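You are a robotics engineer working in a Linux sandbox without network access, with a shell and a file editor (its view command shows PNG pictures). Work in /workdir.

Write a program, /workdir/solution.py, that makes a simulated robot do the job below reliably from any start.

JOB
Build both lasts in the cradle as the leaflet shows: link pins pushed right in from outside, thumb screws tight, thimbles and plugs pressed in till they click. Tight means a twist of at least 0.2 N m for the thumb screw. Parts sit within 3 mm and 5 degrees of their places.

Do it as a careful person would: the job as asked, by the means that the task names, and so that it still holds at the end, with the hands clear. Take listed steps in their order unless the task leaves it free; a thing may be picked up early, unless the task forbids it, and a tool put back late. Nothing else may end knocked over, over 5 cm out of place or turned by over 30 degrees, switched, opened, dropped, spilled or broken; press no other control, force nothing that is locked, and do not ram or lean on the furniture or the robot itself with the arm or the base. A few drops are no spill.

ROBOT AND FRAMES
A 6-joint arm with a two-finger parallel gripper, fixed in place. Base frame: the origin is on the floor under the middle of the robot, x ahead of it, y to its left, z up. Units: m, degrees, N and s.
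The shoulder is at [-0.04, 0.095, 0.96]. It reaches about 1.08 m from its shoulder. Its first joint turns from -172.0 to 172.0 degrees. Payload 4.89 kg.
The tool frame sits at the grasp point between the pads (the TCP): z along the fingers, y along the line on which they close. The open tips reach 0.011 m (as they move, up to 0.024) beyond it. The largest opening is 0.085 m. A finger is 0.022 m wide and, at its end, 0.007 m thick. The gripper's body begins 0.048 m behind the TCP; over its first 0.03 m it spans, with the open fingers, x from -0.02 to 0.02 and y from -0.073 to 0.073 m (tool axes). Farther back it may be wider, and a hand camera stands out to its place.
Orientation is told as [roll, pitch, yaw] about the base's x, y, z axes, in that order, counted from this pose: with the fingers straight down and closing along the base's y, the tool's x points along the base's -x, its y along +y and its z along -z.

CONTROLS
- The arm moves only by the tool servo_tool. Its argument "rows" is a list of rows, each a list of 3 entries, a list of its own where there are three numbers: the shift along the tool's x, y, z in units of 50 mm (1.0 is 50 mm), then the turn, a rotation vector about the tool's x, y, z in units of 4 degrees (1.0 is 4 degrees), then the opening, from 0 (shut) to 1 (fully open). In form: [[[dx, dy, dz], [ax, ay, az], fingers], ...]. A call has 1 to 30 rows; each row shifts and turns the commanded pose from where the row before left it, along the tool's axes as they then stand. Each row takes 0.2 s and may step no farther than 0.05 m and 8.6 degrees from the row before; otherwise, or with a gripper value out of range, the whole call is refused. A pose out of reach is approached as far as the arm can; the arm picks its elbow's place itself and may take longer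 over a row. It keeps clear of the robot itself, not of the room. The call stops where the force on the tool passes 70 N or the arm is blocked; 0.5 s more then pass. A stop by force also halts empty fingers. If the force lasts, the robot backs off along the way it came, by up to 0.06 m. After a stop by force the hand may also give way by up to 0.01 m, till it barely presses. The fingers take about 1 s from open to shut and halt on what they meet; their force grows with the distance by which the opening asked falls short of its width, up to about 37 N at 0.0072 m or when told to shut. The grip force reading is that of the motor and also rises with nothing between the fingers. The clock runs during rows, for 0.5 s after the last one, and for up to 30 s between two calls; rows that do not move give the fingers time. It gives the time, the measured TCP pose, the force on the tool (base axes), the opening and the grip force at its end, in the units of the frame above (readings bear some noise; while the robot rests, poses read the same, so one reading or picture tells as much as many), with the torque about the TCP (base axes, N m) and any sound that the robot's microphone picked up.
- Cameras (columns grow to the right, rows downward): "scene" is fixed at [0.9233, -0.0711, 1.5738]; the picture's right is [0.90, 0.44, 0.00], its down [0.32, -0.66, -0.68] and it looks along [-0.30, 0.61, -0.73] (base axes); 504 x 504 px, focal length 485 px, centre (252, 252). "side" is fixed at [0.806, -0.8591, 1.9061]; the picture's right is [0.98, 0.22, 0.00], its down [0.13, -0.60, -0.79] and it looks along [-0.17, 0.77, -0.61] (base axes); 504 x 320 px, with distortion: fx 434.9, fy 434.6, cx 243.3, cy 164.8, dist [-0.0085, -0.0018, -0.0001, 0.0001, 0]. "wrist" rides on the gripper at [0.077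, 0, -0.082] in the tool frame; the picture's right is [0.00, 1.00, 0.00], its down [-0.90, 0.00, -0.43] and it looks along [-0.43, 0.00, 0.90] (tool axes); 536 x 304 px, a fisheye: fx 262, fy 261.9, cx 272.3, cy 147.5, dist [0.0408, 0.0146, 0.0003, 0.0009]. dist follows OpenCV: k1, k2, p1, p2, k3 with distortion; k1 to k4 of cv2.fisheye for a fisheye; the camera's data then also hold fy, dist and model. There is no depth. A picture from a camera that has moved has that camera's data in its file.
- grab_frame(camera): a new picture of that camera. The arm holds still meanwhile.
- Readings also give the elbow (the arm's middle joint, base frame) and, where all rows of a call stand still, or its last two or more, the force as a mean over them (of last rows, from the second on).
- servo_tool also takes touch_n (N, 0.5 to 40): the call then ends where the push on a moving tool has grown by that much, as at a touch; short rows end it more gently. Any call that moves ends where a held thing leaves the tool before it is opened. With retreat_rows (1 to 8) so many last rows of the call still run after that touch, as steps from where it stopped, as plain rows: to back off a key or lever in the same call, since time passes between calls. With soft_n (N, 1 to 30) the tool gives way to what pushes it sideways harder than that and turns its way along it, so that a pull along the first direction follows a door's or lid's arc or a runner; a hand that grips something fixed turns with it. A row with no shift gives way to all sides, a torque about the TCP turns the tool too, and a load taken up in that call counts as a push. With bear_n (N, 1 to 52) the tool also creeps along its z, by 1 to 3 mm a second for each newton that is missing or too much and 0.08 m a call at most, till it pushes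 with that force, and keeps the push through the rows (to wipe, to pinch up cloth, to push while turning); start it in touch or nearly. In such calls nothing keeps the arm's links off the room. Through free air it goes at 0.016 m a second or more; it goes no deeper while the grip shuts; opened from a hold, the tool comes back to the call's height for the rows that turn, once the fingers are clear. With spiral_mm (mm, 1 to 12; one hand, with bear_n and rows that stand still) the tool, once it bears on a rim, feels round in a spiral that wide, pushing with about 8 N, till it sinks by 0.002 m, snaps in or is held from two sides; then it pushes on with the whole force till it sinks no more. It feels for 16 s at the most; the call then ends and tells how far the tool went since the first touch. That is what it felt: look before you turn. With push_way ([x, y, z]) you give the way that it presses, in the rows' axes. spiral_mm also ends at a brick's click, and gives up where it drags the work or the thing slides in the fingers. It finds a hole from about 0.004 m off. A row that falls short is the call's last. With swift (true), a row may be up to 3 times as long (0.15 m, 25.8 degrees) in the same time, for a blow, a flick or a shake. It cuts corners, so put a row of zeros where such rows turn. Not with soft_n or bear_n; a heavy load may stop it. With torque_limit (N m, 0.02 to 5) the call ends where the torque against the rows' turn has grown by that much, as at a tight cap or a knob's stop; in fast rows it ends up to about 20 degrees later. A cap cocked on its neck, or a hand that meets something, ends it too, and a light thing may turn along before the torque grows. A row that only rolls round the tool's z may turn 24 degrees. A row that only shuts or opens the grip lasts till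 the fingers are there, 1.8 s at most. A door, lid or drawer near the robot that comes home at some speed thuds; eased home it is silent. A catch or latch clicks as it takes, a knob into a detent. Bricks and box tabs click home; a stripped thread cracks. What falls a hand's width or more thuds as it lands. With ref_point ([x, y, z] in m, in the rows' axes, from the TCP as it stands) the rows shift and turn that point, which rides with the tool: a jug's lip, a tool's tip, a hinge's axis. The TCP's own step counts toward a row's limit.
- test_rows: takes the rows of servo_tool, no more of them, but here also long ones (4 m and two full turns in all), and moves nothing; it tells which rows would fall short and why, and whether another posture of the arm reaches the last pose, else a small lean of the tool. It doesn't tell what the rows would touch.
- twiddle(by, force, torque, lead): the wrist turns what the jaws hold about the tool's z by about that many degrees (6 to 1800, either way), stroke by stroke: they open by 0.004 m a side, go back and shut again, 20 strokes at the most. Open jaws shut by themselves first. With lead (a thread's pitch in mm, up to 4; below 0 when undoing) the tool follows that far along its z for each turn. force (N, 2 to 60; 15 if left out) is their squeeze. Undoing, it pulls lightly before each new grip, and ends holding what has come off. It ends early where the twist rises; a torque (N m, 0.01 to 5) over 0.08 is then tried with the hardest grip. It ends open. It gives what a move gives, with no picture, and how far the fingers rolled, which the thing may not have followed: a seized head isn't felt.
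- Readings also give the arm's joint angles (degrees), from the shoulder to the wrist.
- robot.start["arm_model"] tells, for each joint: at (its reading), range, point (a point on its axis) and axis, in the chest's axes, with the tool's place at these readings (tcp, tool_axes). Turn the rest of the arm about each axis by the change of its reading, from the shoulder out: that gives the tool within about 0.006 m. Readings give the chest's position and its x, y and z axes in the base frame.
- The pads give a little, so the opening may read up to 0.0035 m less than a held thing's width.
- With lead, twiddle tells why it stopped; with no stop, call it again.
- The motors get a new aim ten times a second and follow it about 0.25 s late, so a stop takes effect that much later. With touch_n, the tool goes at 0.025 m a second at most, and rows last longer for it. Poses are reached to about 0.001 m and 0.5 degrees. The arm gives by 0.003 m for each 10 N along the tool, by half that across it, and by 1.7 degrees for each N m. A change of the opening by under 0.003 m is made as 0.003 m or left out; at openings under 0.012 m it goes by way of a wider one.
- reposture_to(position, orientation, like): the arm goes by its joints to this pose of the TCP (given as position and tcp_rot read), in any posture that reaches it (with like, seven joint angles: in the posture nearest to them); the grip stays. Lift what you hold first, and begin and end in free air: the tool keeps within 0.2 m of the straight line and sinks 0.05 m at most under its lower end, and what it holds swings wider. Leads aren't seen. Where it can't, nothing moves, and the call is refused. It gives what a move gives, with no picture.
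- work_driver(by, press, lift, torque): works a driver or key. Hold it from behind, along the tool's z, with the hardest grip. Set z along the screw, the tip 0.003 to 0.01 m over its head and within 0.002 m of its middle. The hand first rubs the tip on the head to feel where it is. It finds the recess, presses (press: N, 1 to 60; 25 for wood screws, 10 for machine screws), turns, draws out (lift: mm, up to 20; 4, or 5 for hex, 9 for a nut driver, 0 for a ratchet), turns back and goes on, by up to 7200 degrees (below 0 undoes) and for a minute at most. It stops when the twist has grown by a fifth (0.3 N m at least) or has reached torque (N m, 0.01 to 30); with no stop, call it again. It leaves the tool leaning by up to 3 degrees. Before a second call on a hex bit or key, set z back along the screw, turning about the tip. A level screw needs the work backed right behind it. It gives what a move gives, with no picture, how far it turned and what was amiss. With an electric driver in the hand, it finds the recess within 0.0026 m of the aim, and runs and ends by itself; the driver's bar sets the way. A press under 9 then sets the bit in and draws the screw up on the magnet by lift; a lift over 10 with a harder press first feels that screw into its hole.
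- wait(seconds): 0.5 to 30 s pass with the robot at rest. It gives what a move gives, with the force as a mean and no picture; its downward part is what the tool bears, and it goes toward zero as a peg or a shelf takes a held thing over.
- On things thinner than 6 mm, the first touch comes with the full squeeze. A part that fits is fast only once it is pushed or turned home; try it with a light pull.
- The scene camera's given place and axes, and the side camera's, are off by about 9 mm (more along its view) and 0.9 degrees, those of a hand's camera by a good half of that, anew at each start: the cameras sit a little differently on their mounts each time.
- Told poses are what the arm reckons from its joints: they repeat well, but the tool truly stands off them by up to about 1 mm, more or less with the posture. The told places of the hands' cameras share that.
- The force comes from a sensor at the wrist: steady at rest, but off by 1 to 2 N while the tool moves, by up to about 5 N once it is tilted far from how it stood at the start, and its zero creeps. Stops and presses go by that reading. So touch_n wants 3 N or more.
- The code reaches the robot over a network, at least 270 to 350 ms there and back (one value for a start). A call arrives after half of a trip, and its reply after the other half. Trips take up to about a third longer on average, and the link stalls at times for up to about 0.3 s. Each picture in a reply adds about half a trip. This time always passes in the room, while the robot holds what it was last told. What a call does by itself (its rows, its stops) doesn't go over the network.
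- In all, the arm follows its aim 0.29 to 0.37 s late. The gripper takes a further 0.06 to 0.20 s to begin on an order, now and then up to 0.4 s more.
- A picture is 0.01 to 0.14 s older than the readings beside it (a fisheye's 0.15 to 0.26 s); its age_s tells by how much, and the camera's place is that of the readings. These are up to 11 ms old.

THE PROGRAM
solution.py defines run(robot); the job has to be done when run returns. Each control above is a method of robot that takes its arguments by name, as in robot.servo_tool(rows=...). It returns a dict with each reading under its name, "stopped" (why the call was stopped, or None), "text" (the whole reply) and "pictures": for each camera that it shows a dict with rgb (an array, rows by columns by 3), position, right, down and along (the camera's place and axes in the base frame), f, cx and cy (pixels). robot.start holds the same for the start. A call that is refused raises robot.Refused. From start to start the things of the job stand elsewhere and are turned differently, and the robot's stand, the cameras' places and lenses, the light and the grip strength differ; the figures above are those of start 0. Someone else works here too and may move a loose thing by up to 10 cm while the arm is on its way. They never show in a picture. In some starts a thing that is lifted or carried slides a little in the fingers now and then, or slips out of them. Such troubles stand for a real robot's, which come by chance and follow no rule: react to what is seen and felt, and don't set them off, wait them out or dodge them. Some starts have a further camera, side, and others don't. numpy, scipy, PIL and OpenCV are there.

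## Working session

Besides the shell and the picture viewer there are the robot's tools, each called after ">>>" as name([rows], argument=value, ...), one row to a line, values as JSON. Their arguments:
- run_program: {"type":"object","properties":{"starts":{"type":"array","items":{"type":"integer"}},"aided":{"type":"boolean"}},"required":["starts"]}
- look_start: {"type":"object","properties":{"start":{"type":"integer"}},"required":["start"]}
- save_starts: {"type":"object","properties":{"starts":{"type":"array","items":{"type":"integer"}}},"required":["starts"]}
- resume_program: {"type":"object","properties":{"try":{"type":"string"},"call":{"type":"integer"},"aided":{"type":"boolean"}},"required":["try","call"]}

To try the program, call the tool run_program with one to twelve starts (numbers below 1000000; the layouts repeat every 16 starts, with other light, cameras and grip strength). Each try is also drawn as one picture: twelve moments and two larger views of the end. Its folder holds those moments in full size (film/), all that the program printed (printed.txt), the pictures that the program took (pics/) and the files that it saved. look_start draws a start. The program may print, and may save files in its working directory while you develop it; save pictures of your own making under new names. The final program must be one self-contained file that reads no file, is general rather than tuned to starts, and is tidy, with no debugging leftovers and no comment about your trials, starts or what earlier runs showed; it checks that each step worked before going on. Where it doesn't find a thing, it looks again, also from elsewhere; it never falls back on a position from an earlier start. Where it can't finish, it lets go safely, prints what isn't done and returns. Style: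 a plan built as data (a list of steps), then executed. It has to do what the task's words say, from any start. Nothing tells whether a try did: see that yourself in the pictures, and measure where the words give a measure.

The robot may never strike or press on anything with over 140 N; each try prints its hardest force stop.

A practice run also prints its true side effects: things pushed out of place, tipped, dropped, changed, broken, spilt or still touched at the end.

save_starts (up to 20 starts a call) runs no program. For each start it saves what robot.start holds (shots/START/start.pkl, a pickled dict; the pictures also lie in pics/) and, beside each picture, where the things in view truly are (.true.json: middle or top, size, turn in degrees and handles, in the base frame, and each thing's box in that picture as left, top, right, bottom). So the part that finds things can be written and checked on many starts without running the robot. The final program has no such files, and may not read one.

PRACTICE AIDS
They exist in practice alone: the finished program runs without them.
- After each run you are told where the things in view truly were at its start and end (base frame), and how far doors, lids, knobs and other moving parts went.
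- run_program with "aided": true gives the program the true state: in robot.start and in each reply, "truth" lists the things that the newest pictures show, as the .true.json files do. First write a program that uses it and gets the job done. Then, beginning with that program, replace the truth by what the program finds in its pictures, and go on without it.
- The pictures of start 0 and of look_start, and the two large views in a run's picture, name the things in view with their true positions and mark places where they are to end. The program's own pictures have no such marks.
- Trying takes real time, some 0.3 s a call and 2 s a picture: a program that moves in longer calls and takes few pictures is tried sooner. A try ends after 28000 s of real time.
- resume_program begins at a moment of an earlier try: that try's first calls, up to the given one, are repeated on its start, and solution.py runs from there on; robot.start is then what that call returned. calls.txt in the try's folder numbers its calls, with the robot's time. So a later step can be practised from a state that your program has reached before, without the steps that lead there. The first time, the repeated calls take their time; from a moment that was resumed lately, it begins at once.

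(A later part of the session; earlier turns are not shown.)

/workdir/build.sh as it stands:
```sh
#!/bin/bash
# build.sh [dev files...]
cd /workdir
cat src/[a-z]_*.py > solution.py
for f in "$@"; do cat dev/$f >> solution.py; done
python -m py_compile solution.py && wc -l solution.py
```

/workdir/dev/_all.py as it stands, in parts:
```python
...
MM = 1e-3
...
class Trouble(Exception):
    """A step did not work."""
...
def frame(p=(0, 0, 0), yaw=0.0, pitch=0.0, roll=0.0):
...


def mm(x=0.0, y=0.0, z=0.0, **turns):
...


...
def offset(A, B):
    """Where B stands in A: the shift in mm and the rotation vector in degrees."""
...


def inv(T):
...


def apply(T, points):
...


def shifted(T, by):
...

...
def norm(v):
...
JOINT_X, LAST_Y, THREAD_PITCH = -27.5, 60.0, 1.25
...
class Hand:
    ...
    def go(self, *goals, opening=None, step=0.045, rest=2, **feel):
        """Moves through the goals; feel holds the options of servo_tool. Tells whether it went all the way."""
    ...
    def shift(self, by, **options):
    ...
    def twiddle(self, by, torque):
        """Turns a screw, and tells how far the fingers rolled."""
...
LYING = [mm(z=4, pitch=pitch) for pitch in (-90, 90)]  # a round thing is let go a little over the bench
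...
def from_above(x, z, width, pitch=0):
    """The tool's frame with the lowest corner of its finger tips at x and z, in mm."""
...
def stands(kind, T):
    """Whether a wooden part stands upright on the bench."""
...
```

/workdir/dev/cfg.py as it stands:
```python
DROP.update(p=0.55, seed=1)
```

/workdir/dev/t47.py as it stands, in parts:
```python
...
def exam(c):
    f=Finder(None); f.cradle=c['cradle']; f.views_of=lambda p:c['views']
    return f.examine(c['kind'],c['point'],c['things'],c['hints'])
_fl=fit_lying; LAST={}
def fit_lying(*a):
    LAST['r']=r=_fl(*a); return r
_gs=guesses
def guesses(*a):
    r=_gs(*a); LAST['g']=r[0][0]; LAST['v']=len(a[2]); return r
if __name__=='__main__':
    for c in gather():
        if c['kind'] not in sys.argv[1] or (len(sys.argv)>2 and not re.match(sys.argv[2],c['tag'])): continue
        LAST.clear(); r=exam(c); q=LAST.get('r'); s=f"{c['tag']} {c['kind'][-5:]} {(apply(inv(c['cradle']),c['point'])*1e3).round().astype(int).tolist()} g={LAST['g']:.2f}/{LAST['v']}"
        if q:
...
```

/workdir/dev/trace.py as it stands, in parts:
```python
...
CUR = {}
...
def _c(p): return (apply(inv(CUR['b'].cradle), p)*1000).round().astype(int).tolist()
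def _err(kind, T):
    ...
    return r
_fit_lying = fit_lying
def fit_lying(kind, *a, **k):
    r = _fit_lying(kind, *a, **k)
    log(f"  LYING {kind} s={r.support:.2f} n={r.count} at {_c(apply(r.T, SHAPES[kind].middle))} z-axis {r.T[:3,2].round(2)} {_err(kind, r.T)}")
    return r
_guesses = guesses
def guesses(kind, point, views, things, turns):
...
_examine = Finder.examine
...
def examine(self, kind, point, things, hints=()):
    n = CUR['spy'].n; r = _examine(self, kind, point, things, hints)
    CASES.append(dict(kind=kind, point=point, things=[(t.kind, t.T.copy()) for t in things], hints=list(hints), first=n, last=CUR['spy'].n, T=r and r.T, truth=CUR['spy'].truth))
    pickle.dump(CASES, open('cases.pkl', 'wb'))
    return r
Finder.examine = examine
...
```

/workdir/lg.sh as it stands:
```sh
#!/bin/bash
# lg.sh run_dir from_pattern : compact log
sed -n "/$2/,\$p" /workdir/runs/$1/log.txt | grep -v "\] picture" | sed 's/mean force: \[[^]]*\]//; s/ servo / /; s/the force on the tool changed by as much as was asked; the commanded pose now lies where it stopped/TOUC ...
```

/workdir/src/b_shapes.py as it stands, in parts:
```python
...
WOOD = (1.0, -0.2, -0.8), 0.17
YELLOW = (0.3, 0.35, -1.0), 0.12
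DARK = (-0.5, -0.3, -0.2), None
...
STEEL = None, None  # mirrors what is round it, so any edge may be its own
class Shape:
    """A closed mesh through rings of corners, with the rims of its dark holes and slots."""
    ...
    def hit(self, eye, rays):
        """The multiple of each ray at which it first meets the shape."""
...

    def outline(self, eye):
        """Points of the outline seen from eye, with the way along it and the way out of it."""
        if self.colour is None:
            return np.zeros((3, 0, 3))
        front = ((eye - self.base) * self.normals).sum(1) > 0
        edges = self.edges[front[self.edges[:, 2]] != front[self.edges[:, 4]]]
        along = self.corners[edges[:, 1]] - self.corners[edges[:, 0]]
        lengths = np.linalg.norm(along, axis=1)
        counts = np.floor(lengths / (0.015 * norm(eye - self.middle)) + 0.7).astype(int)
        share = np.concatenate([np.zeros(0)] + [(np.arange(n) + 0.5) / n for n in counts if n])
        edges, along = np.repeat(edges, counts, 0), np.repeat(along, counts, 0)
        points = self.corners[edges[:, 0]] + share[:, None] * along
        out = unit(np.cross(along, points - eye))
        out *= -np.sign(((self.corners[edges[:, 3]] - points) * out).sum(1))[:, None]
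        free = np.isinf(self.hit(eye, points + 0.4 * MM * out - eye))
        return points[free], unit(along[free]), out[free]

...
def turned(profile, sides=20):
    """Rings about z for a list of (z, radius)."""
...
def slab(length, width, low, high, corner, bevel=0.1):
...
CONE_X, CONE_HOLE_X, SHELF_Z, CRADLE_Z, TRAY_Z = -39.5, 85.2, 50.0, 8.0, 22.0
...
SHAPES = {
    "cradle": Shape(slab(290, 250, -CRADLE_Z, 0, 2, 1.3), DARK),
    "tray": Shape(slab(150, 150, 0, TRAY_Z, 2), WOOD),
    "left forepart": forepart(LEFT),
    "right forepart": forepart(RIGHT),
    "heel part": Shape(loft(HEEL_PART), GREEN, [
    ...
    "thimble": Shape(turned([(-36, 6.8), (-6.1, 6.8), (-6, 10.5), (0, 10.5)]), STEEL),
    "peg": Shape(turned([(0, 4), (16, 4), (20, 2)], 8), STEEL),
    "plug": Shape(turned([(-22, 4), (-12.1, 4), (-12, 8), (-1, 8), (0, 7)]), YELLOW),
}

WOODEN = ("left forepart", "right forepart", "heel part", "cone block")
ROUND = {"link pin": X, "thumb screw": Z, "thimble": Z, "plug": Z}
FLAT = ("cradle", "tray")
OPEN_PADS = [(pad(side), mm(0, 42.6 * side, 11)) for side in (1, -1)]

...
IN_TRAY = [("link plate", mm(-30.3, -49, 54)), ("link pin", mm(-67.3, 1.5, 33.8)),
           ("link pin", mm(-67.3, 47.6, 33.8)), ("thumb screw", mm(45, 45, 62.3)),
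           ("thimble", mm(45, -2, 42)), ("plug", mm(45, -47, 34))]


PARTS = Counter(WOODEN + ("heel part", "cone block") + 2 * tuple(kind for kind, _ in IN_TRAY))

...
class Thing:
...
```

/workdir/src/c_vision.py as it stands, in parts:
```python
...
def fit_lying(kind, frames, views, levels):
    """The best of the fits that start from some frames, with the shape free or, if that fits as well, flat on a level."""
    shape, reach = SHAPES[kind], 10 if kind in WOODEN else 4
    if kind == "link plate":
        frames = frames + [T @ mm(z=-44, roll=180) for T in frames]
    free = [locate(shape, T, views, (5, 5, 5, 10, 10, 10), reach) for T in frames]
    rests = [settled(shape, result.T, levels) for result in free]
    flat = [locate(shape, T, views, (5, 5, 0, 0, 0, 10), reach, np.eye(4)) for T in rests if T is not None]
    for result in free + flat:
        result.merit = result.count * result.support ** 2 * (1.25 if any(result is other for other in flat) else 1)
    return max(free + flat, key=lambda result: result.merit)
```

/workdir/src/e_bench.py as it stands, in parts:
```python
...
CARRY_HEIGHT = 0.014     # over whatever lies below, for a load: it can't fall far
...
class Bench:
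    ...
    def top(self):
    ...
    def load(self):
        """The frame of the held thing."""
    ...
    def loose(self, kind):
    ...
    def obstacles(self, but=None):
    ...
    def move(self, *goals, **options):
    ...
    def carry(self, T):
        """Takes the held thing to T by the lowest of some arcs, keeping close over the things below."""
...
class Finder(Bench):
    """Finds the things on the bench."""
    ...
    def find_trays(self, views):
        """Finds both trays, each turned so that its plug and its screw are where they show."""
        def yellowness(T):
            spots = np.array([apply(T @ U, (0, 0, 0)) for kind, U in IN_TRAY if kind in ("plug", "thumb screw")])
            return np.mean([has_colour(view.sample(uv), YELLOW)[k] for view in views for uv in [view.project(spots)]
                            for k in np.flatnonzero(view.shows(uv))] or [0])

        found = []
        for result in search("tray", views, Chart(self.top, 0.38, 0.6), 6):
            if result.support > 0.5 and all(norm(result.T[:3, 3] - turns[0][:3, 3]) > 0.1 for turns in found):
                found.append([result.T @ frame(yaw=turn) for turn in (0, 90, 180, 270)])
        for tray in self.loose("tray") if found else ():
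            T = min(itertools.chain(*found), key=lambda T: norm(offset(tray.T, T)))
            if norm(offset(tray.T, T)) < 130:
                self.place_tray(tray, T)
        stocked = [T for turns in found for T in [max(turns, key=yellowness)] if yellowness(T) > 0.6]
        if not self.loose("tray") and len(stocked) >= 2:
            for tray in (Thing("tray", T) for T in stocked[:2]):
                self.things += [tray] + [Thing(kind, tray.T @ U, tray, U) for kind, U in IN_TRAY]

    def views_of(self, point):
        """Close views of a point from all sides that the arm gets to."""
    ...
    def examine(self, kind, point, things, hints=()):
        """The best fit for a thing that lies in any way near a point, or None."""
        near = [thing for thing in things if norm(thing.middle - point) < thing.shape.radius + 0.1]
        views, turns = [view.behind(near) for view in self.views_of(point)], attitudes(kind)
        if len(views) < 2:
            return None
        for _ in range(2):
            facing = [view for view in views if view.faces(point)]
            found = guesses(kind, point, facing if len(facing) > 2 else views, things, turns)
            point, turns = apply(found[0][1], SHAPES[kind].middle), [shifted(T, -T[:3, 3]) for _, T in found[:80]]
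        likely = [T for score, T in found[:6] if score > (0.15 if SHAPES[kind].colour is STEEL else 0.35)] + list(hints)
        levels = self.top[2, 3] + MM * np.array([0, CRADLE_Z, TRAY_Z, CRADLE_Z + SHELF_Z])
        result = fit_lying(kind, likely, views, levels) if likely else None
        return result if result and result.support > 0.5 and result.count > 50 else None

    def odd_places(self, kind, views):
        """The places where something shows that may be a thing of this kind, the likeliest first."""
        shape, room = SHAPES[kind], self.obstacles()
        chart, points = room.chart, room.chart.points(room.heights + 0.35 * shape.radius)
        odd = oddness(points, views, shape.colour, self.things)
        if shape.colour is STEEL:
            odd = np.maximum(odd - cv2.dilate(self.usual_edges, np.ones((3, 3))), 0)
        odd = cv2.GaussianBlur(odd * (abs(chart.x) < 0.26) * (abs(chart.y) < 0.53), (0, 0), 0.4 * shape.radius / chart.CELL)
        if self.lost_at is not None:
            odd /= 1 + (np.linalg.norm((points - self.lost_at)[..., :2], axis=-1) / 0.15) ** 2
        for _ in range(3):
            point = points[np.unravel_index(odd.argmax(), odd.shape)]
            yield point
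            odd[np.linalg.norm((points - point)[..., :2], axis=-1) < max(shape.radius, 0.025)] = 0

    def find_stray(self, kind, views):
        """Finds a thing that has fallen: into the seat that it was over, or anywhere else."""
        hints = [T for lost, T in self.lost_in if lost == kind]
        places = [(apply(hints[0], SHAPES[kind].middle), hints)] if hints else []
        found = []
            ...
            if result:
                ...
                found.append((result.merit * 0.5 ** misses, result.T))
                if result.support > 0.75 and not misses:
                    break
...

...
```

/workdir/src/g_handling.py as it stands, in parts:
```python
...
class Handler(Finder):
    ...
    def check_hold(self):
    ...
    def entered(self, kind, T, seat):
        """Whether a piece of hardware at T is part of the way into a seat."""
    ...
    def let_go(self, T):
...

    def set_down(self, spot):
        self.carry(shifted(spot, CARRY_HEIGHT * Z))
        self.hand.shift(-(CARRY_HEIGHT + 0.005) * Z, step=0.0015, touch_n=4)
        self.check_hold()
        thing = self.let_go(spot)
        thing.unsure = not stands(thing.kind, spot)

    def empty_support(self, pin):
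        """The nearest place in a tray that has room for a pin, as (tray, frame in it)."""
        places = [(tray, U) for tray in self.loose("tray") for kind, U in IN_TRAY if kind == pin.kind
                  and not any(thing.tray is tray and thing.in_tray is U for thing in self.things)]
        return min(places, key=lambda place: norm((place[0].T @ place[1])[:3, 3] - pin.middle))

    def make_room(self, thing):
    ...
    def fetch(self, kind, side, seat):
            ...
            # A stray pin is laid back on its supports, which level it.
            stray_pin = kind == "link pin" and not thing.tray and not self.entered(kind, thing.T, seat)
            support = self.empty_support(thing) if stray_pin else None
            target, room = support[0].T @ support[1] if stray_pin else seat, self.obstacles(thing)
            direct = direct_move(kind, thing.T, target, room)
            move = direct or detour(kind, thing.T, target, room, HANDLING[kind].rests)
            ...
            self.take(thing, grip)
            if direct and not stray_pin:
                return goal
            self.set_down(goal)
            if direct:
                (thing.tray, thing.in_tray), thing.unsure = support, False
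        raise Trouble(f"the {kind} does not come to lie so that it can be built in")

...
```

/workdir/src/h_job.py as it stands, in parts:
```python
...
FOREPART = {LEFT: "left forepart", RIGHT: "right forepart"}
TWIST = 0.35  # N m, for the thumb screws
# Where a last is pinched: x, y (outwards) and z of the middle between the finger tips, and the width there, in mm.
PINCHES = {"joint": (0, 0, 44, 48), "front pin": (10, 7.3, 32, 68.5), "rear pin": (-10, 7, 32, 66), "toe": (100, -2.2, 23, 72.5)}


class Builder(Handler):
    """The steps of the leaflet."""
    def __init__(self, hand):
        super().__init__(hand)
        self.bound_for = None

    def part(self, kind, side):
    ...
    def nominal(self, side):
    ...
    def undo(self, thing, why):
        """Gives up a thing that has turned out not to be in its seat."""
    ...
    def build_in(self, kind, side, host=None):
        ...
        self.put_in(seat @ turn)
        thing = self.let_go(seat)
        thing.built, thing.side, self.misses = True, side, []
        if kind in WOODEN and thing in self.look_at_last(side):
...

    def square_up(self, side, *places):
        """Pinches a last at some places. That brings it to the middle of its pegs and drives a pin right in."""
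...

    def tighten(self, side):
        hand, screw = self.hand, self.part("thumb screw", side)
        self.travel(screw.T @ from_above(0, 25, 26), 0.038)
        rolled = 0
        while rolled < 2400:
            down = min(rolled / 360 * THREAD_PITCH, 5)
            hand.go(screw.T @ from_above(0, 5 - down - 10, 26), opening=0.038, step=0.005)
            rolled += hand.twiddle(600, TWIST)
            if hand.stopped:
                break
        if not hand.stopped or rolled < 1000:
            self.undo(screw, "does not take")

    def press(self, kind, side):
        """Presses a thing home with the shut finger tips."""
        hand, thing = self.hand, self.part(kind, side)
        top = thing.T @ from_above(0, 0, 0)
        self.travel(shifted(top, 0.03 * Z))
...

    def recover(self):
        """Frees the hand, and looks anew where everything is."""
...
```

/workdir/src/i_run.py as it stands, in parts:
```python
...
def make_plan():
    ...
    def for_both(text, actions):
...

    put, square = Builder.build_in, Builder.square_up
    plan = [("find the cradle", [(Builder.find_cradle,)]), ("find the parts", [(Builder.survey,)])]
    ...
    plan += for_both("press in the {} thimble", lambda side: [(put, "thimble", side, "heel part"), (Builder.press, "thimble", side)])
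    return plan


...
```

```bash
cd /workdir/src; python - <<'EOF'
import re
def sub(f,a,b,n=1):
    s=open(f).read(); assert s.count(a)>=1,(f,a); assert n!=1 or s.count(a)==1,(f,a,s.count(a)); open(f,'w').write(s.replace(a,b))
# shapes
sub('b_shapes.py','''    def outline(self, eye):''','''    def buries(self, points, depth):
        """Whether one of the points lies deeper than that inside the shape."""
        eyes = self.middle + np.vstack([np.eye(3), -np.eye(3)])
        return np.all([self.hit(eye, points - eye) < 1 - depth for eye in eyes], 0).any()

    def outline(self, eye):''')
sub('b_shapes.py','''    "peg": Shape(turned([(0, 4), (16, 4), (20, 2)], 8), STEEL),
    "plug": Shape(turned([(-22, 4), (-12.1, 4), (-12, 8), (-1, 8), (0, 7)]), YELLOW),
''','''    "plug": Shape(turned([(-22, 4), (-12.1, 4), (-12, 8), (-1, 8), (0, 7)]), YELLOW),
    # The fittings of the cradle and the trays.
    "peg": Shape(turned([(0, 4), (16, 4), (20, 2)], 8), STEEL),
    "pin support": Shape(slab(6, 16, TRAY_Z, 36, 0.5), WOOD),
    "tray slot": Shape(slab(59, 7, TRAY_Z - 1, TRAY_Z, 0.5), DARK),
    "tray hole": Shape(turned([(TRAY_Z - 1, 7), (TRAY_Z, 7)], 10), DARK),
''')
sub('b_shapes.py','''           ("thimble", mm(45, -2, 42)), ("plug", mm(45, -47, 34))]

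''','''           ("thimble", mm(45, -2, 42)), ("plug", mm(45, -47, 34))]
TRAY_FITTINGS = ([("tray slot", mm(-30.3, -49))] + [("tray hole", mm(45, y)) for y in (45, -2, -47)]
                 + [("pin support", mm(x, y)) for x in (-48.5, -22) for y in (1.5, 47.6)])
''')
sub('e_bench.py','''for kind, U in IN_TRAY]

    def views_of''','''for kind, U in IN_TRAY + TRAY_FITTINGS]

    def vacancies(self, kind):
        """The empty places in the trays for a kind of thing, as (tray, frame in it)."""
        return [(tray, U) for tray in self.loose("tray") for own, U in IN_TRAY
                if own == kind and not any(thing.tray is tray and thing.in_tray is U for thing in self.things)]

    def views_of''')
sub('e_bench.py','''        """The best fit for a thing that lies in any way near a point, or None."""
        near = [thing for thing in things if norm(thing.middle - point) < thing.shape.radius + 0.1]
''','''        """The best fit for a thing that lies in any way near a point, or None; hints are frames that it may have."""
        def apart(T, U):
            return norm(apply(T, shape.middle) - apply(U, shape.middle))

        def possible(T):
            if any(apart(T, thing.T) < 5 * MM for thing in near if thing.kind == kind):
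                return False
            return any(apart(T, hint) < 5 * MM for hint in hints) or not any(
                thing.shape.buries(apply(inv(thing.T) @ T, shape.skin[::3]), 3 * MM) for thing in near if thing.kind in WOODEN + FLAT)

        shape, near = SHAPES[kind], [thing for thing in things if norm(thing.middle - point) < thing.shape.radius + 0.1]
        homes = [tray.T @ U for tray, U in self.vacancies(kind)]
        hints = [*hints, *(T for T in homes if norm(apply(T, shape.middle) - point) < 0.04)]
''')
sub('e_bench.py','''            point, turns = apply(found[0][1], SHAPES[kind].middle), [shifted(T, -T[:3, 3]) for _, T in found[:80]]
        likely = [T for score, T in found[:6] if score > (0.15 if SHAPES[kind].colour is STEEL else 0.35)] + list(hints)
        levels = self.top[2, 3] + MM * np.array([0, CRADLE_Z, TRAY_Z, CRADLE_Z + SHELF_Z])
        result = fit_lying(kind, likely, views, levels) if likely else None
        return result if result and result.support > 0.5 and result.count > 50 else None
''','''            point, turns = apply(found[0][1], shape.middle), [shifted(T, -T[:3, 3]) for _, T in found[:80]]
        likely = [T for score, T in found[:6] if score > (0.15 if shape.colour is STEEL else 0.35)] + hints
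        levels = self.top[2, 3] + MM * np.array([0, CRADLE_Z, TRAY_Z, CRADLE_Z + SHELF_Z])
        return next((result for result in fit_lying(kind, likely, views, levels)
                     if result.support > 0.5 and result.count > 50 and possible(result.T)), None)
''')
sub('e_bench.py','''        for _ in range(3):
            point = points''','''        for _ in range(4):
            point = points''')
sub('c_vision.py','''    """The best of the fits that start from some frames, with the shape free or, if that fits as well, flat on a level."""''',
'''    """The fits that start from some frames, with the shape free or flat on a level, the best first."""''')
sub('c_vision.py','''    return max(free + flat, key=lambda result: result.merit)''','''    return sorted(free + flat, key=lambda result: -result.merit)''')
EOF
cd ../dev; python - <<'EOF'
s=open('trace.py').read()
a=s.index('_fit_lying = fit_lying'); b=s.index('_guesses = guesses')
s=s[:a]+'''_fit_lying = fit_lying
def fit_lying(kind, *a, **k):
    rs = _fit_lying(kind, *a, **k); CUR['fits'] = rs
    return rs
'''+s[b:]
s=s.replace('''r = _examine(self, kind, point, things, hints)
''','''r = _examine(self, kind, point, things, hints)
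    q = r or next(iter(CUR.pop('fits', [])), None)
    if q: log(f"  LYING {kind} {'' if r else 'NO '}s={q.support:.2f} n={q.count} at {_c(apply(q.T, SHAPES[kind].middle))} z-axis {q.T[:3,2].round(2)} {_err(kind, q.T)}")
''')
open('trace.py','w').write(s)
s=open('t47.py').read()
s=s.replace('''    f=Finder(None); f.cradle=c['cradle']; f.views_of=lambda p:c['views']
''','''    f=Finder(None); f.cradle=c['cradle']; f.views_of=lambda p:c['views']
    if not any(t.kind=='pin support' for t in c['things']):
        c['things']+=[Thing(k,t.T@U,t,U) for t in c['things'] if t.kind=='tray' for k,U in TRAY_FITTINGS]
    for t in c['things']:
        for tr in c['things']:
            if tr.kind=='tray':
                for k,U in IN_TRAY:
                    if k==t.kind and norm(offset(tr.T@U,t.T))<1: t.tray,t.in_tray=tr,U
    f.things=c['things']
''').replace("LAST['r']=r=_fl(*a); return r","r=_fl(*a); LAST['r']=r[0] if r else None; return r").replace("q=LAST.get('r')","q=r or LAST.get('r')")
open('t47.py','w').write(s)
EOF
(timeout 560 python t47.py "link pin" "24/(8|10|11)" > /tmp/p1.txt 2>&1 &) ; timeout 560 python t47.py "link pin" "24/(5|6)" > /tmp/p2.txt 2>&1; sleep 20; cat /tmp/p1.txt /tmp/p2.txt
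```

```text
24/10/314 k pin [-130, 310, 3] g=0.48/6 OK s=0.62 n=205 flat e=[0.8, 0.2, -0.3]
24/10/327 k pin [-100, 300, 25] g=0.49/6 OK s=0.65 n=217 flat e=[0.5, 0.3, -0.3]
24/10/340 k pin [-155, 330, 25] g=0.47/6 OK s=0.70 n=227 flat e=[0.0, -0.9, -0.3]
24/10/396 k pin [-145, 290, 25] g=0.31/6 no s=0.60 n=89  e=-
24/11/358 k pin [-60, -195, 3] g=0.45/6 OK s=0.71 n=217 flat e=[-1.5, -1.1, 0.1]
24/11/371 k pin [-70, -225, 3] g=0.46/6 OK s=0.72 n=224 flat e=[-1.6, -1.6, 0.1]
24/11/384 k pin [-170, -410, 25] g=0.24/6 no s=0.60 n=123  e=-
24/11/448 k pin [-150, 170, 25] g=0.24/6 no s=0.60 n=110  e=-
24/11/461 k pin [-175, 220, 25] g=0.31/6 OK s=0.63 n=181  e=[0.6, -1.7, -0.9]
24/11/474 k pin [-120, 180, 25] g=0.32/6 no s=0.57 n=65  e=-
24/8/346 k pin [-90, 305, 3] g=0.20/6 no s=0.65 n=87  e=-
24/8/359 k pin [-70, 345, 25] g=0.45/6 OK s=0.61 n=185 flat e=[-0.1, 0.1, 0.7]
24/8/372 k pin [-120, 295, 25] g=0.29/6 no s=0.79 n=58  e=-
24/8/398 k pin [20, 220, -1] g=0.45/6 OK s=0.58 n=186 flat e=[0.7, -0.3, 0.7]
24/8/459 k pin [-70, -245, 3] g=0.42/6 OK s=0.65 n=202 flat e=[-0.0, 0.2, 0.7]
24/8/472 k pin [-45, -225, 3] g=0.42/6 OK s=0.64 n=200 flat e=[0.3, 0.7, 0.7]
24/8/485 k pin [-125, -420, 25] g=0.32/6 no s=0.42 n=102  e=-
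24/8/548 k pin [-115, 310, 25] g=0.50/6 OK s=0.63 n=211 flat e=[0.6, 0.7, 0.7]
24/8/574 k pin [-135, 335, 3] g=0.30/6 no s=0.40 n=107  e=-
24/5/359 k pin [-60, 240, 3] g=0.45/6 OK s=0.66 n=218 flat e=[0.4, 0.6, 1.2]
24/5/372 k pin [-150, 350, 25] g=0.26/6 no s=0.42 n=84  e=-
24/5/385 k pin [-45, 210, 3] g=0.45/6 OK s=0.67 n=222 flat e=[0.8, 0.2, 1.2]
24/5/449 k pin [-9, -70, 35] g=0.21/5 no s=0.36 n=85  e=-
24/5/462 k pin [-5, -195, 3] g=0.42/6 OK s=0.60 n=198 flat e=[0.4, -0.5, 1.2]
24/5/475 k pin [5, -225, 3] g=0.44/6 OK s=0.61 n=202  e=[0.4, 2.3, -1.3]
24/5/488 k pin [-25, -20, 11] g=0.20/4 no s=0.54 n=112 flat e=-
24/5/550 k pin [-45, 68, 35] g=0.18/6 no s=0.30 n=97  e=-
24/5/563 k pin [-45, 200, 3] g=0.47/6 OK s=0.67 n=221 flat e=[0.1, -0.0, 1.2]
24/5/576 k pin [-45, 235, 3] g=0.44/6 OK s=0.67 n=218 flat e=[0.5, -0.0, 1.2]
24/5/589 k pin [-30, 25, 11] g=0.19/6 no s=0.58 n=82 flat e=-
24/6/308 k pin [-45, 210, 3] g=0.45/6 OK s=0.65 n=213 flat e=[0.8, -0.9, 0.4]
24/6/321 k pin [-30, 180, 3] g=0.46/6 OK s=0.67 n=221 flat e=[1.0, -0.4, 0.4]
24/6/334 k pin [-105, 315, 25] g=0.29/6 no s=0.60 n=76  e=-
24/6/397 k pin [-135, -400, 25] g=0.31/6 no s=0.44 n=89  e=-
24/6/410 k pin [-105, -280, 3] g=0.36/6 OK s=0.85 n=292  e=[0.2, -0.3, -0.7]
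24/6/474 k pin [-65, 200, 3] g=0.46/6 OK s=0.67 n=220 flat e=[1.5, -0.4, 2.0]
24/6/487 k pin [-55, 170, 3] g=0.47/6 OK s=0.68 n=220 flat e=[1.4, -0.1, 0.4]
24/6/563 k pin [-100, -245, 3] g=0.43/6 OK s=0.68 n=223 flat e=[0.7, 0.8, 0.4]
24/6/589 k pin [-70, -235, 3] g=0.45/6 OK s=0.67 n=220  e=[1.6, 1.5, 2.1]
```

```bash
cd /workdir/src; python - <<'EOF'
import re
def sub(f,a,b,n=1):
    s=open(f).read(); assert s.count(a)>=1,(f,a); assert n!=1 or s.count(a)==1,(f,a,s.count(a)); open(f,'w').write(s.replace(a,b))
sub('e_bench.py','if result.support > 0.75 and not misses:','if result.support > 0.6 and result.count > 150 and not misses:')
sub('g_handling.py','''    def set_down(self, spot):
        self.carry(shifted(spot, CARRY_HEIGHT * Z))
        self.hand.shift(-(CARRY_HEIGHT + 0.005) * Z, step=0.0015, touch_n=4)
        self.check_hold()
        thing = self.let_go(spot)
        thing.unsure = not stands(thing.kind, spot)

    def empty_support(self, pin):
        """The nearest place in a tray that has room for a pin, as (tray, frame in it)."""
        places = [(tray, U) for tray in self.loose("tray") for kind, U in IN_TRAY if kind == pin.kind
                  and not any(thing.tray is tray and thing.in_tray is U for thing in self.things)]
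        return min(places, key=lambda place: norm((place[0].T @ place[1])[:3, 3] - pin.middle))
''','''    def lower(self, spot):
        """Lowers the held thing till it touches, and tells how far over a spot that is."""
        self.hand.go(shifted(spot, -0.005 * Z) @ inv(self.in_hand), step=0.0015, touch_n=4)
        self.check_hold()
        return self.load[2, 3] - spot[2, 3]

    def set_down(self, spot):
        self.carry(shifted(spot, CARRY_HEIGHT * Z))
        self.lower(spot)
        thing = self.let_go(spot)
        thing.unsure = not stands(thing.kind, spot)

    def lay_on_supports(self, spot, tray, in_tray):
        """Lays the held pin into the notches of its supports, feeling for them."""
        self.carry(shifted(spot, CARRY_HEIGHT * Z))
        for aside in (0, 1.5, -1.5, 3, -3):
            place = spot @ mm(y=aside)
            self.move(shifted(place, 0.008 * Z) @ inv(self.in_hand), step=0.005)
            if self.lower(place) < 2 * MM:
                pin = self.let_go(spot)
                pin.tray, pin.in_tray = tray, in_tray
                return
            self.hand.shift(0.005 * Z)
        raise Trouble("the link pin does not lie on its supports")
''')
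sub('g_handling.py','''            stray_pin = kind == "link pin" and not thing.tray and not self.entered(kind, thing.T, seat)
            support = self.empty_support(thing) if stray_pin else None
            target, room = support[0].T @ support[1] if stray_pin else seat, self.obstacles(thing)
''','''            target, supports, room = seat, None, self.obstacles(thing)
            if kind == "link pin" and not thing.tray and not self.entered(kind, thing.T, seat):
                supports = min(self.vacancies(kind), key=lambda place: norm(place[0].middle - thing.middle))
                target = supports[0].T @ supports[1]
''')
sub('g_handling.py','''            if direct and not stray_pin:
                return goal
            self.set_down(goal)
            if direct:
                (thing.tray, thing.in_tray), thing.unsure = support, False
''','''            if not direct:
                self.set_down(goal)
            elif supports:
                self.lay_on_supports(goal, *supports)
            else:
                return goal
''')
sub('h_job.py','''PINCHES = {"joint": (0, 0, 44, 48), "front pin": (10, 7.3, 32, 68.5), "rear pin": (-10, 7, 32, 66), "toe": (100, -2.2, 23, 72.5)}''',
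'''PINCHES = {"joint": (0, 0, 44, 48), "front pin": (10, 7.3, 32, 68.5), "rear pin": (-10, 7, 32, 66),
           "toe": (100, -2.2, 23, 72.5), "heel": (-60, 0, 40, 51.5)}''')
sub('h_job.py','''        self.bound_for = None
''','''        self.bound_for, self.latest = None, None
''')
sub('h_job.py','''        thing = self.let_go(seat)
''','''        self.latest = thing = self.let_go(seat)
''')
sub('h_job.py','''    def tighten(self, side):
        hand, screw = self.hand, self.part("thumb screw", side)
''','''    def push_home(self, side, place):
        try:
            self.square_up(side, place)
        except Trouble as trouble:
            self.undo(self.latest, f"is not right in: {trouble}")

    def tighten(self):
        hand, screw = self.hand, self.latest
''')
sub('h_job.py','''    def press(self, kind, side):
        """Presses a thing home with the shut finger tips."""
        hand, thing = self.hand, self.part(kind, side)
''','''    def press(self):
        """Presses a plug or a thimble home with the shut finger tips."""
        hand, thing = self.hand, self.latest
''')
sub('h_job.py','''    def recover(self):''','''    def check_last(self, side):
        """Squares a last up, and checks that it stands in its place."""
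        self.square_up(side, "toe", "heel", "rear pin", "front pin")
        for part in (self.part("forepart", side), self.part("heel part", side)):
            miss = offset(self.nominal(side) @ frame(part.shape.middle), part.T @ frame(part.shape.middle))
            if norm(miss[:2]) > 2.3 or norm(miss[3:]) > 2.5:
                raise Trouble(f"the {part.kind} stands {norm(miss[:2]):.1f} mm and {norm(miss[3:]):.1f} degrees off its place")

    def recover(self):''')
s=open('i_run.py').read()
a=s.index('    put, square'); b=s.index('    return plan')
s=s[:a]+'''    put, square, push, tighten, press = Builder.build_in, Builder.square_up, Builder.push_home, Builder.tighten, Builder.press
    plan = [("find the cradle", [(Builder.find_cradle,)]), ("find the parts", [(Builder.survey,)])]
    plan += for_both("set in the {} forepart", lambda side: [(put, FOREPART[side], side)])
    plan += for_both("set in the {} heel part", lambda side: [(put, "heel part", side, "forepart"), (square, side, "joint")])
    plan += for_both("put in the {} link plate", lambda side: [(put, "link plate", side, "joint"), (square, side, "joint")])
    plan += for_both("push in the {} front pin", lambda side: [(put, "link pin", side, "forepart"), (push, side, "front pin")])
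    plan += for_both("push in the {} rear pin", lambda side: [(put, "link pin", side, "heel part"), (push, side, "rear pin")])
    plan += for_both("set on the {} cone block", lambda side: [(put, "cone block", side, "joint")])
    plan += for_both("tighten the {} thumb screw", lambda side: [(put, "thumb screw", side, "forepart"), (tighten,)])
    plan += for_both("press in the {} plug", lambda side: [(put, "plug", side, "forepart"), (press,)])
    plan += for_both("press in the {} thimble", lambda side: [(put, "thimble", side, "heel part"), (press,)])
    plan += for_both("square up the {} last", lambda side: [(Builder.check_last, side)])
'''+s[b:]
open('i_run.py','w').write(s)
EOF
cd ..; grep -n "== STEP 1[4-6]" runs/022_start3/log.txt; ./lg.sh 022_start3 "== STEP 14" 220 | head -75
```

```text
389:== STEP 14 [247] tighten the left thumb screw
436:== STEP 15 [282] tighten the right thumb screw
482:== STEP 16 [316] press in the left plug
== STEP 14 [247] tighten the left thumb screw
 [248] 690s 19 p=[210.5,838.5,916.6] r=[-0.1,0.0,41.3] F=[0.5,-0.7,-1.1] o=39.5 g=0.0 
 fit inspect tray v=[-0.4 0.1 0. 0. 0. -0.1] s=1.00 n=111 e=0.18 at [-89.4 377. -3.8] 
 TAKE thumb screw at [-41,419,26] w=26 cost=-100 lean=0 err [-0.1 0.1 0.3] 90.2 tilt 0
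 [250] 696s 24 {'touch_n': 6} p=[210.5,838.5,816.1] r=[-0.1,0.0,41.3] F=[0.1,-0.9,-0.6] o=39.5 g=0.1 
 [251] 698s 1 p=[210.5,838.5,816.3] r=[-0.1,0.0,41.3] F=[0.3,-1.2,-0.5] o=25.5 g=38.7 
 [252] 705s 30 p=[507.8,627.3,911.4] r=[0.3,0.0,44.9] F=[-0.5,0.0,-2.0] o=25.5 g=39.3 
 [253] 707s 4 p=[507.7,627.6,893.5] r=[0.2,0.0,44.9] F=[0.5,-0.7,-1.8] o=25.5 g=38.6 
 HELD thumb screw [254] truth-belief in tool [ 0.1 -0.1 -0.5] tilt 0
 fit measure left forepart v=[-0.5 -0.1 0. 0. 0. -1.1] s=0.93 n=68 e=0.34 at [-26.8 60.5 -0.9] err [-0.1 0.2 0.9] -0.9 tilt 0
 fit measure heel part v=[ 0.6 0.1 0. 0. 0. -0.1] s=1.00 n=11 e=0.45 at [-26.8 58.8 -0.8] err [1.2 0.6 1. ] -0.8 tilt 0
 [255] 709s 3 p=[506.8,628.1,887.3] r=[0.2,0.0,43.9] F=[0.5,-1.0,-1.5] o=25.5 g=38.9 
 [256] 711s 3 p=[507.5,626.8,887.6] r=[0.2,0.0,43.9] F=[0.4,-1.3,-1.4] o=25.5 g=38.7 
 lined [-0.1 -0.5 -0.4 0.2 -0. -0.2]
 [257] 715s 17 {'touch_n': 5} p=[507.3,626.9,867.6] r=[0.0,0.0,43.9] F=[-0.6,0.0,-0.9] o=25.5 g=38.7 
 letgo thumb screw [-0.2 -0.5 4.6 0. 0. -0.2] at [19,60,73]
 [258] 717s 1 p=[507.4,627.1,866.4] r=[0.0,0.0,43.9] F=[0.3,-1.1,-0.7] o=40.3 g=0.1 
 [259] 719s 5 p=[507.2,626.9,911.9] r=[0.0,0.1,43.9] F=[-0.8,-0.6,-0.8] o=40.3 g=0.1 
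 [260] 721s 7 p=[506.5,627.1,898.3] r=[0.0,0.0,43.9] F=[0.0,-0.9,-0.2] o=37.2 g=0.1 
 [261] 724s 9 p=[506.4,627.4,867.8] r=[0.0,0.1,43.9] F=[-0.6,-0.8,-0.7] o=37.2 g=0.1 
 [262] 768s twidd 0 {'by': 600,'force': 15,'torque': 0.35,'lead': 1.25} p=[505.8,626.7,867.1] r=[0.6,-0.2,-15.7] F=[-0.2,-0.7,-0.8] o=38.4 g=0.0 / fingers rolled: 600.0 / strokes: 5
 [263] 771s 10 p=[506.7,626.4,866.1] r=[-0.2,0.1,43.9] F=[0.6,-0.6,-1.2] o=38.4 g=0.2 
 [264] 814s twidd 0 {'by': 600,'force': 15,'torque': 0.35,'lead': 1.25} p=[506.7,626.4,864.3] r=[-0.1,0.7,-15.8] F=[-0.2,-1.2,-0.7] o=38.4 g=0.0 / fingers rolled: 600.0 / strokes: 5
 [265] 817s 10 p=[506.7,626.9,864.3] r=[-0.3,0.0,44.3] F=[-0.2,-1.2,-1.1] o=38.4 g=0.1 
 [266] 845s twidd 0 {'by': 600,'force': 15,'torque': 0.35,'lead': 1.25} p=[507.1,627.1,864.2] r=[-0.8,-0.3,10.2] F=[-0.2,-0.2,-0.6] o=38.4 g=0.2 / fingers rolled: 247.0 / strokes: 4 / stopped: the twist at the wrist rose
 [267] 849s 11 p=[496.0,617.0,866.7] r=[0.2,15.1,45.1] F=[0.9,-1.1,-0.8] o=60.4 g=0.3 
 fit measure left forepart v=[0.2 1. 0. 0. 0. 2.1] s=0.96 n=132 e=0.40 at [-26.7 58.8 1.2] err [ 0.1 -0.3 0.9] -0.8 tilt 0
 fit measure heel part v=[-0.5 -0.2 0. 0. 0. -0.1] s=0.96 n=96 e=0.41 at [-27.9 58.5 -0.7] err [ 0.8 -0.5 1. ] -0.7 tilt 0
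 [269] 852s 11 p=[545.6,664.2,821.8] r=[0.2,0.0,45.1] F=[-0.4,-0.3,-0.3] o=85.1 g=0.1 
 [270] 856s 14 {'touch_n': 5} p=[545.8,664.2,786.7] r=[0.2,0.0,45.1] F=[0.0,-0.8,-0.5] o=85.1 g=0.0 
 [271] 858s 1 p=[546.0,664.1,786.9] r=[0.1,0.0,45.1] F=[0.9,-1.6,-0.2] o=71.4 g=4.4 
 [272] 860s 1 p=[545.9,664.2,786.5] r=[0.1,0.0,45.1] F=[0.5,-0.3,-0.9] o=85.1 g=0.1 
 [273] 863s 14 p=[461.6,592.4,833.3] r=[0.1,0.0,45.1] F=[-0.4,-1.1,-0.6] o=80.6 g=0.1 
 [274] 867s 14 {'touch_n': 5} p=[461.9,592.6,798.6] r=[0.1,0.0,45.1] F=[0.2,-1.0,-0.5] o=80.6 g=0.1 
 [275] 873s 1 p=[461.9,592.5,799.0] r=[0.2,-0.1,45.0] F=[2.8,-1.6,-0.9] o=65.7 g=15.3 
 [276] 875s 1 p=[461.6,592.6,798.0] r=[0.2,-0.1,45.0] F=[-0.7,-1.5,-0.6] o=81.3 g=0.1 
 [277] 878s 10 p=[475.7,606.1,833.1] r=[0.2,-0.1,45.1] F=[-0.2,-0.8,-0.4] o=81.3 g=0.0 
 [278] 882s 14 {'touch_n': 5} p=[475.9,606.4,798.4] r=[0.2,-0.1,45.1] F=[-0.7,-1.0,0.2] o=81.3 g=0.0 
 [279] 888s 1 p=[476.1,606.4,799.1] r=[0.6,-0.1,45.1] F=[-0.3,-1.5,1.0] o=68.4 g=18.3 
 [280] 890s 1 p=[475.9,606.4,798.0] r=[-0.1,0.1,45.1] F=[0.0,-1.1,0.0] o=82.5 g=0.0 
 [281] 892s 10 p=[495.9,617.2,866.7] r=[-0.2,15.0,45.1] F=[0.0,-1.2,0.2] o=60.4 g=0.1 
 fit measure left forepart v=[-0.3 0.2 0. 0. 0. -1. ] s=0.96 n=130 e=0.34 at [-27. 60.3 0.1] err [0.5 0.6 0.9] 0.1 tilt 0
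 fit measure heel part v=[0. 0.6 0. 0. 0. 0.2] s=0.94 n=93 e=0.42 at [-27.8 59.3 -0.5] err [0.8 0.1 1. ] -0.5 tilt 0
== STEP 15 [282] tighten the right thumb screw
 [283] 898s 17 p=[704.6,283.0,917.7] r=[0.0,0.0,65.7] F=[-0.3,-0.5,-0.9] o=40.3 g=0.0 
 fit inspect tray v=[-0.5 -0.2 0. 0. 0. -0.1] s=1.00 n=110 e=0.21 at [-111.1 -382.5 20.5] 
 TAKE thumb screw at [-85,-325,26] w=26 cost=-100 lean=0 err [-0. -0.2 0.3] 90.5 tilt 0
 [285] 904s 23 {'touch_n': 6} p=[704.5,282.5,817.5] r=[0.0,0.0,65.7] F=[-0.6,-0.6,-0.2] o=40.3 g=0.0 
 [286] 906s 1 p=[704.5,282.5,817.7] r=[0.1,0.0,65.7] F=[-0.8,-0.5,0.1] o=25.5 g=38.5 
 [287] 913s 30 p=[590.3,544.2,895.0] r=[-0.2,-0.1,45.2] F=[0.0,-0.4,-1.3] o=25.5 g=38.9 
 HELD thumb screw [288] truth-belief in tool [ 0.2 -1.2 -0.4] tilt 1
 fit measure right forepart v=[-0.9 0.5 0. 0. 0. 1. ] s=1.00 n=68 e=0.34 at [-27.1 -60.1 0.9] err [-0.3 0. 0.9] 0.9 tilt 0
 fit measure heel part v=[ 0.2 0.4 0. 0. 0. -0.1] s=1.00 n=10 e=0.54 at [-28.6 -59.6 0.7] err [1.5 0.4 1. ] -0.3 tilt 0
 [289] 915s 3 p=[590.5,543.4,888.8] r=[-0.2,-0.1,46.0] F=[-0.8,-1.4,-1.5] o=25.5 g=38.6 
 [290] 916s 3 p=[590.3,542.4,888.7] r=[-0.2,-0.1,46.0] F=[-0.1,-1.0,-1.5] o=25.5 g=38.8 
 lined [-0.3 -0.1 -0.7 -0.2 -0.1 0.1]
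 [291] 921s 17 {'touch_n': 5} p=[590.7,542.4,868.7] r=[0.0,0.0,46.0] F=[0.2,-0.9,1.8] o=25.5 g=39.0 
 letgo thumb screw [-0.2 -0.1 4.3 0. -0. 0.1] at [19,-59,73]
 [292] 922s 1 p=[590.6,542.4,868.0] r=[0.0,0.0,46.0] F=[-0.3,-1.0,-0.6] o=40.3 g=0.0 
 [293] 924s 5 p=[590.7,542.3,913.3] r=[0.0,0.0,46.0] F=[0.1,-0.9,-1.1] o=40.3 g=0.0 
 [294] 927s 7 p=[590.6,543.2,898.3] r=[0.0,0.0,46.0] F=[-0.2,-0.7,-0.4] o=37.2 g=0.1 
 [295] 930s 9 p=[590.7,542.6,867.9] r=[0.0,0.0,46.0] F=[-0.4,-1.1,0.1] o=37.2 g=0.1 
 [296] 973s twidd 0 {'by': 600,'force': 15,'torque': 0.35,'lead': 1.25} p=[591.1,542.0,866.8] r=[-0.6,-0.2,-13.6] F=[0.3,-1.1,-1.1] o=38.4 g=0.0 / fingers rolled: 600.0 / strokes: 5
 [297] 976s 10 p=[590.4,542.5,865.6] r=[-0.2,-0.3,45.7] F=[-0.7,-1.0,-0.8] o=38.4 g=0.1 
 [298] 1020s twidd 0 {'by': 600,'force': 15,'torque': 0.35,'lead': 1.25} p=[590.9,542.0,864.8] r=[-0.7,-0.7,-14.2] F=[0.4,-0.9,-0.1] o=38.4 g=0.0 / fingers rolled: 600.0 / strokes: 5
 [299] 1022s 10 p=[590.1,542.6,864.0] r=[0.1,-0.2,46.0] F=[0.7,-1.0,-1.1] o=38.4 g=0.0 
 [300] 1051s twidd 0 {'by': 600,'force': 15,'torque': 0.35,'lead': 1.25} p=[590.6,542.3,863.1] r=[0.2,-0.1,8.8] F=[1.1,-1.1,-0.7] o=38.4 g=0.1 / fingers rolled: 261.0 / strokes: 4 / stopped: the twist at the wrist rose t
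 [301] 1055s 11 p=[581.0,531.8,867.2] r=[-0.1,14.9,45.1] F=[0.5,-0.7,-0.1] o=60.4 g=0.0 
 fit measure right forepart v=[ 0.5 -0.2 0. 0. 0. 0.6] s=0.98 n=142 e=0.37 at [-26.6 -61. 1.5] err [ 0.1 -0.1 0.9] 0.5 tilt 0
 fit measure heel part v=[-0.3 -0.8 0. 0. 0. -0.1] s=1.00 n=90 e=0.35 at [-29. -60.8 0.7] err [ 0.4 -0. 1. ] -0.3 tilt 0
 [303] 1058s 11 p=[627.7,581.8,821.4] r=[0.0,0.2,45.0] F=[1.0,-1.8,-0.3] o=85.1 g=0.0 
 [304] 1062s 14 {'touch_n': 5} p=[627.4,581.8,786.3] r=[0.0,0.2,45.0] F=[1.2,-1.3,0.4] o=85.1 g=0.1 
 [305] 1065s 1 p=[627.4,582.1,787.3] r=[0.1,0.3,44.9] F=[-1.7,-0.8,2.3] o=71.4 g=3.8 
 [306] 1066s 1 p=[627.7,581.7,787.0] r=[-0.3,0.0,44.9] F=[1.3,-0.4,-0.3] o=85.1 g=0.0 
 [307] 1070s 14 p=[556.5,497.7,833.6] r=[0.0,-0.1,44.9] F=[0.5,-0.8,-0.3] o=80.6 g=0.0 
```

```bash
cd /workdir; grep -h "twidd" runs/02[1-4]*/log.txt | grep stopped | sed 's/.*M=/M=/' | sort | uniq -c | sort -rn | head -40 | cut -c1-260; ./lg.sh 022_start3 "== STEP 16" 220 | head -24
```

```text
      1 M=[0.26, 0.0, -0.01] o=38.4 g=0.1 mean force: [0.03, -1.68, -1.14] / fingers rolled: 273.0 / strokes: 5 / stopped: the twist at the wrist rose to the torque asked for
      1 M=[0.21, -0.05, -0.03] o=38.4 g=0.1 mean force: [-0.32, -1.32, -1.19] / fingers rolled: 263.0 / strokes: 4 / stopped: the twist at the wrist rose to the torque asked for
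      1 M=[0.16, 0.15, 0.02] o=38.4 g=0.1 mean force: [0.94, -1.22, -0.74] / fingers rolled: 261.0 / strokes: 4 / stopped: the twist at the wrist rose to the torque asked for
      1 M=[0.13, 0.11, -0.01] o=38.4 g=0.0 mean force: [0.76, -0.76, 1.11] / fingers rolled: 253.0 / strokes: 4 / stopped: the twist at the wrist rose to the torque asked for
      1 M=[0.08, -0.06, 0.01] o=38.4 g=0.1 mean force: [-0.27, -0.85, 0.71] / fingers rolled: 268.0 / strokes: 4 / stopped: the twist at the wrist rose to the torque asked for
      1 M=[0.05, -0.05, 0.01] o=38.4 g=0.1 mean force: [-0.27, -0.53, 0.87] / fingers rolled: 293.0 / strokes: 5 / stopped: the twist at the wrist rose to the torque asked for
      1 M=[0.04, 0.08, -0.01] o=38.4 g=0.0 mean force: [0.55, -0.16, -0.25] / fingers rolled: 264.0 / strokes: 4 / stopped: the twist at the wrist rose to the torque asked for
      1 M=[0.03, 0.09, 0.0] o=38.5 g=0.0 mean force: [0.3, -0.35, 0.37] / fingers rolled: 257.0 / strokes: 4 / stopped: the twist at the wrist rose to the torque asked for
      1 M=[0.02, 0.08, -0.01] o=38.5 g=0.0 mean force: [0.25, -0.15, 0.11] / fingers rolled: 266.0 / strokes: 4 / stopped: the twist at the wrist rose to the torque asked for
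      1 M=[0.02, -0.02, 0.02] o=38.4 g=0.2 mean force: [-0.17, -0.94, -0.57] / fingers rolled: 247.0 / strokes: 4 / stopped: the twist at the wrist rose to the torque asked for
      1 M=[-0.08, 0.06, -0.01] o=38.4 g=0.1 mean force: [0.68, 0.71, 0.05] / fingers rolled: 272.0 / strokes: 4 / stopped: the twist at the wrist rose to the torque asked for
      1 M=[-0.08, 0.01, -0.03] o=38.4 g=0.1 mean force: [0.37, 0.66, 0.52] / fingers rolled: 263.0 / strokes: 5 / stopped: the twist at the wrist rose to the torque asked for
      1 M=[-0.06, 0.05, -0.02] o=38.4 g=0.1 mean force: [0.27, 0.86, 0.34] / fingers rolled: 273.0 / strokes: 4 / stopped: the twist at the wrist rose to the torque asked for
      1 M=[-0.05, 0.13, 0.03] o=38.4 g=0.1 mean force: [0.73, 0.09, -0.32] / fingers rolled: 256.0 / strokes: 4 / stopped: the twist at the wrist rose to the torque asked for
      1 M=[-0.01, 0.03, -0.03] o=38.4 g=0.1 mean force: [0.36, 0.1, 0.0] / fingers rolled: 263.0 / strokes: 4 / stopped: the twist at the wrist rose to the torque asked for
== STEP 16 [316] press in the left plug
 [317] 1104s 17 p=[270.7,769.0,892.7] r=[0.2,0.1,41.2] F=[0.5,-2.0,-0.6] o=30.4 g=0.1 
 fit inspect tray v=[ 0.3 -0.3 0. 0. 0. 0.1] s=1.00 n=120 e=0.16 at [-89.1 376.6 -3.7] 
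 TAKE plug at [-47,327,15] w=16 cost=-100 lean=0 err [ 0.5 -0.7 0.5] 90.3 tilt 0
 [319] 1111s 24 {'touch_n': 6} p=[270.6,769.3,791.9] r=[0.1,0.1,41.2] F=[0.4,-1.8,-1.0] o=30.4 g=0.1 
 [320] 1112s 1 p=[270.6,769.3,792.0] r=[0.1,0.1,41.2] F=[0.4,-1.7,-0.8] o=16.0 g=38.9 
 [321] 1119s 27 p=[549.2,666.6,837.7] r=[-0.1,0.3,45.1] F=[0.9,-2.1,-0.4] o=16.0 g=39.0 
 HELD plug [322] truth-belief in tool [ 0.4 -0.2 0.2] tilt 1
 fit measure left forepart v=[-0.6 0.3 0. 0. 0. -0.3] s=0.95 n=105 e=0.40 at [-27.6 61. -0.2] err [-0.1 0.9 0.9] -0.2 tilt 0
 fit measure heel part v=[0. 0. 0. 0. 0. 0.] s=0.00 n=0 e=9.00 at [-27.8 59.3 -0.5] err [0.8 0.1 1. ] -0.5 tilt 0
 [323] 1121s 3 p=[548.5,666.8,831.7] r=[-0.1,0.3,45.0] F=[-0.3,-1.2,-0.4] o=16.0 g=38.9 
 [324] 1123s 3 p=[549.6,667.0,831.7] r=[-0.1,0.3,45.0] F=[-0.1,-1.4,-0.7] o=16.0 g=38.8 
 lined [ 0.5 0. -0.3 -0.1 0.2 0.2]
 [325] 1126s 11 {'touch_n': 5} p=[549.5,666.7,818.2] r=[-0.1,0.3,44.5] F=[0.1,-1.9,-0.7] o=16.0 g=38.7 
 letgo plug [ 0.3 -0.1 1.2 -0.1 0.2 -0.3] at [77,58,40]
 [326] 1128s 1 p=[549.5,666.7,818.2] r=[-0.1,0.3,44.5] F=[0.1,-1.8,-0.8] o=30.4 g=0.0 
 [327] 1130s 6 p=[549.4,666.5,893.6] r=[-0.1,0.3,44.5] F=[0.5,-0.6,-1.0] o=30.4 g=0.0 
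 [328] 1132s 7 p=[548.9,666.8,853.3] r=[-0.1,0.3,44.5] F=[-0.3,-1.1,-0.2] o=30.4 g=0.0 
 [329] 1134s 1 p=[548.9,666.8,853.4] r=[-0.1,0.3,44.5] F=[-0.1,-1.1,-0.3] o=0.0 g=28.0 
 [330] 1138s 16 {'touch_n': 28} p=[549.0,666.2,826.4] r=[-0.1,0.3,44.5] F=[0.4,-1.7,-0.3] o=0.0 g=27.8 
 [331] 1144s 22 {'touch_n': 28} p=[549.6,667.6,823.1] r=[-0.2,-0.1,44.6] F=[-1.1,-4.3,2.6] o=0.0 g=28.6 / heard: snap / row 22: TOUCH2
 [332] 1146s 6 p=[549.5,666.2,852.3] r=[-0.1,-0.2,44.6] F=[0.3,-1.0,-0.9] o=0.0 g=28.5 
== STEP 17 [332] press in the right plug
 [333] 1151s 19 p=[789.3,243.1,891.3] r=[0.1,-0.2,65.5] F=[0.5,-0.8,-1.5] o=30.0 g=0.1 
```

```bash
cd /workdir/src; python - <<'EOF'
def sub(f,a,b,n=1):
    s=open(f).read(); assert s.count(a)>=1,(f,a); assert n!=1 or s.count(a)==1,(f,a,s.count(a)); open(f,'w').write(s.replace(a,b))
sub('h_job.py','''        rolled = 0
        while rolled < 2400:
            down = min(rolled / 360 * THREAD_PITCH, 5)
            hand.go(screw.T @ from_above(0, 5 - down - 10, 26), opening=0.038, step=0.005)
            rolled += hand.twiddle(600, TWIST)
            if hand.stopped:
                break
        if not hand.stopped or rolled < 1000:
            self.undo(screw, "does not take")
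''','''        rolled = 0
        for _ in range(5):
            down = min(rolled / 360 * THREAD_PITCH, 5)
            self.move(screw.T @ from_above(0, -5 - down, 26), opening=0.038, step=0.005)
            rolled += hand.twiddle(600, TWIST)
            if "torque asked for" in (hand.stopped or "") and rolled > 1000:
                return
        self.undo(screw, "does not come tight")
''')
EOF
cd ..; echo 'DROP.update(p=0.6, seed=1, kinds=("link pin","link plate"))' > dev/cfg.py; ./build.sh spy.py trace.py drop.py cfg.py
```

```text
1981 solution.py
```

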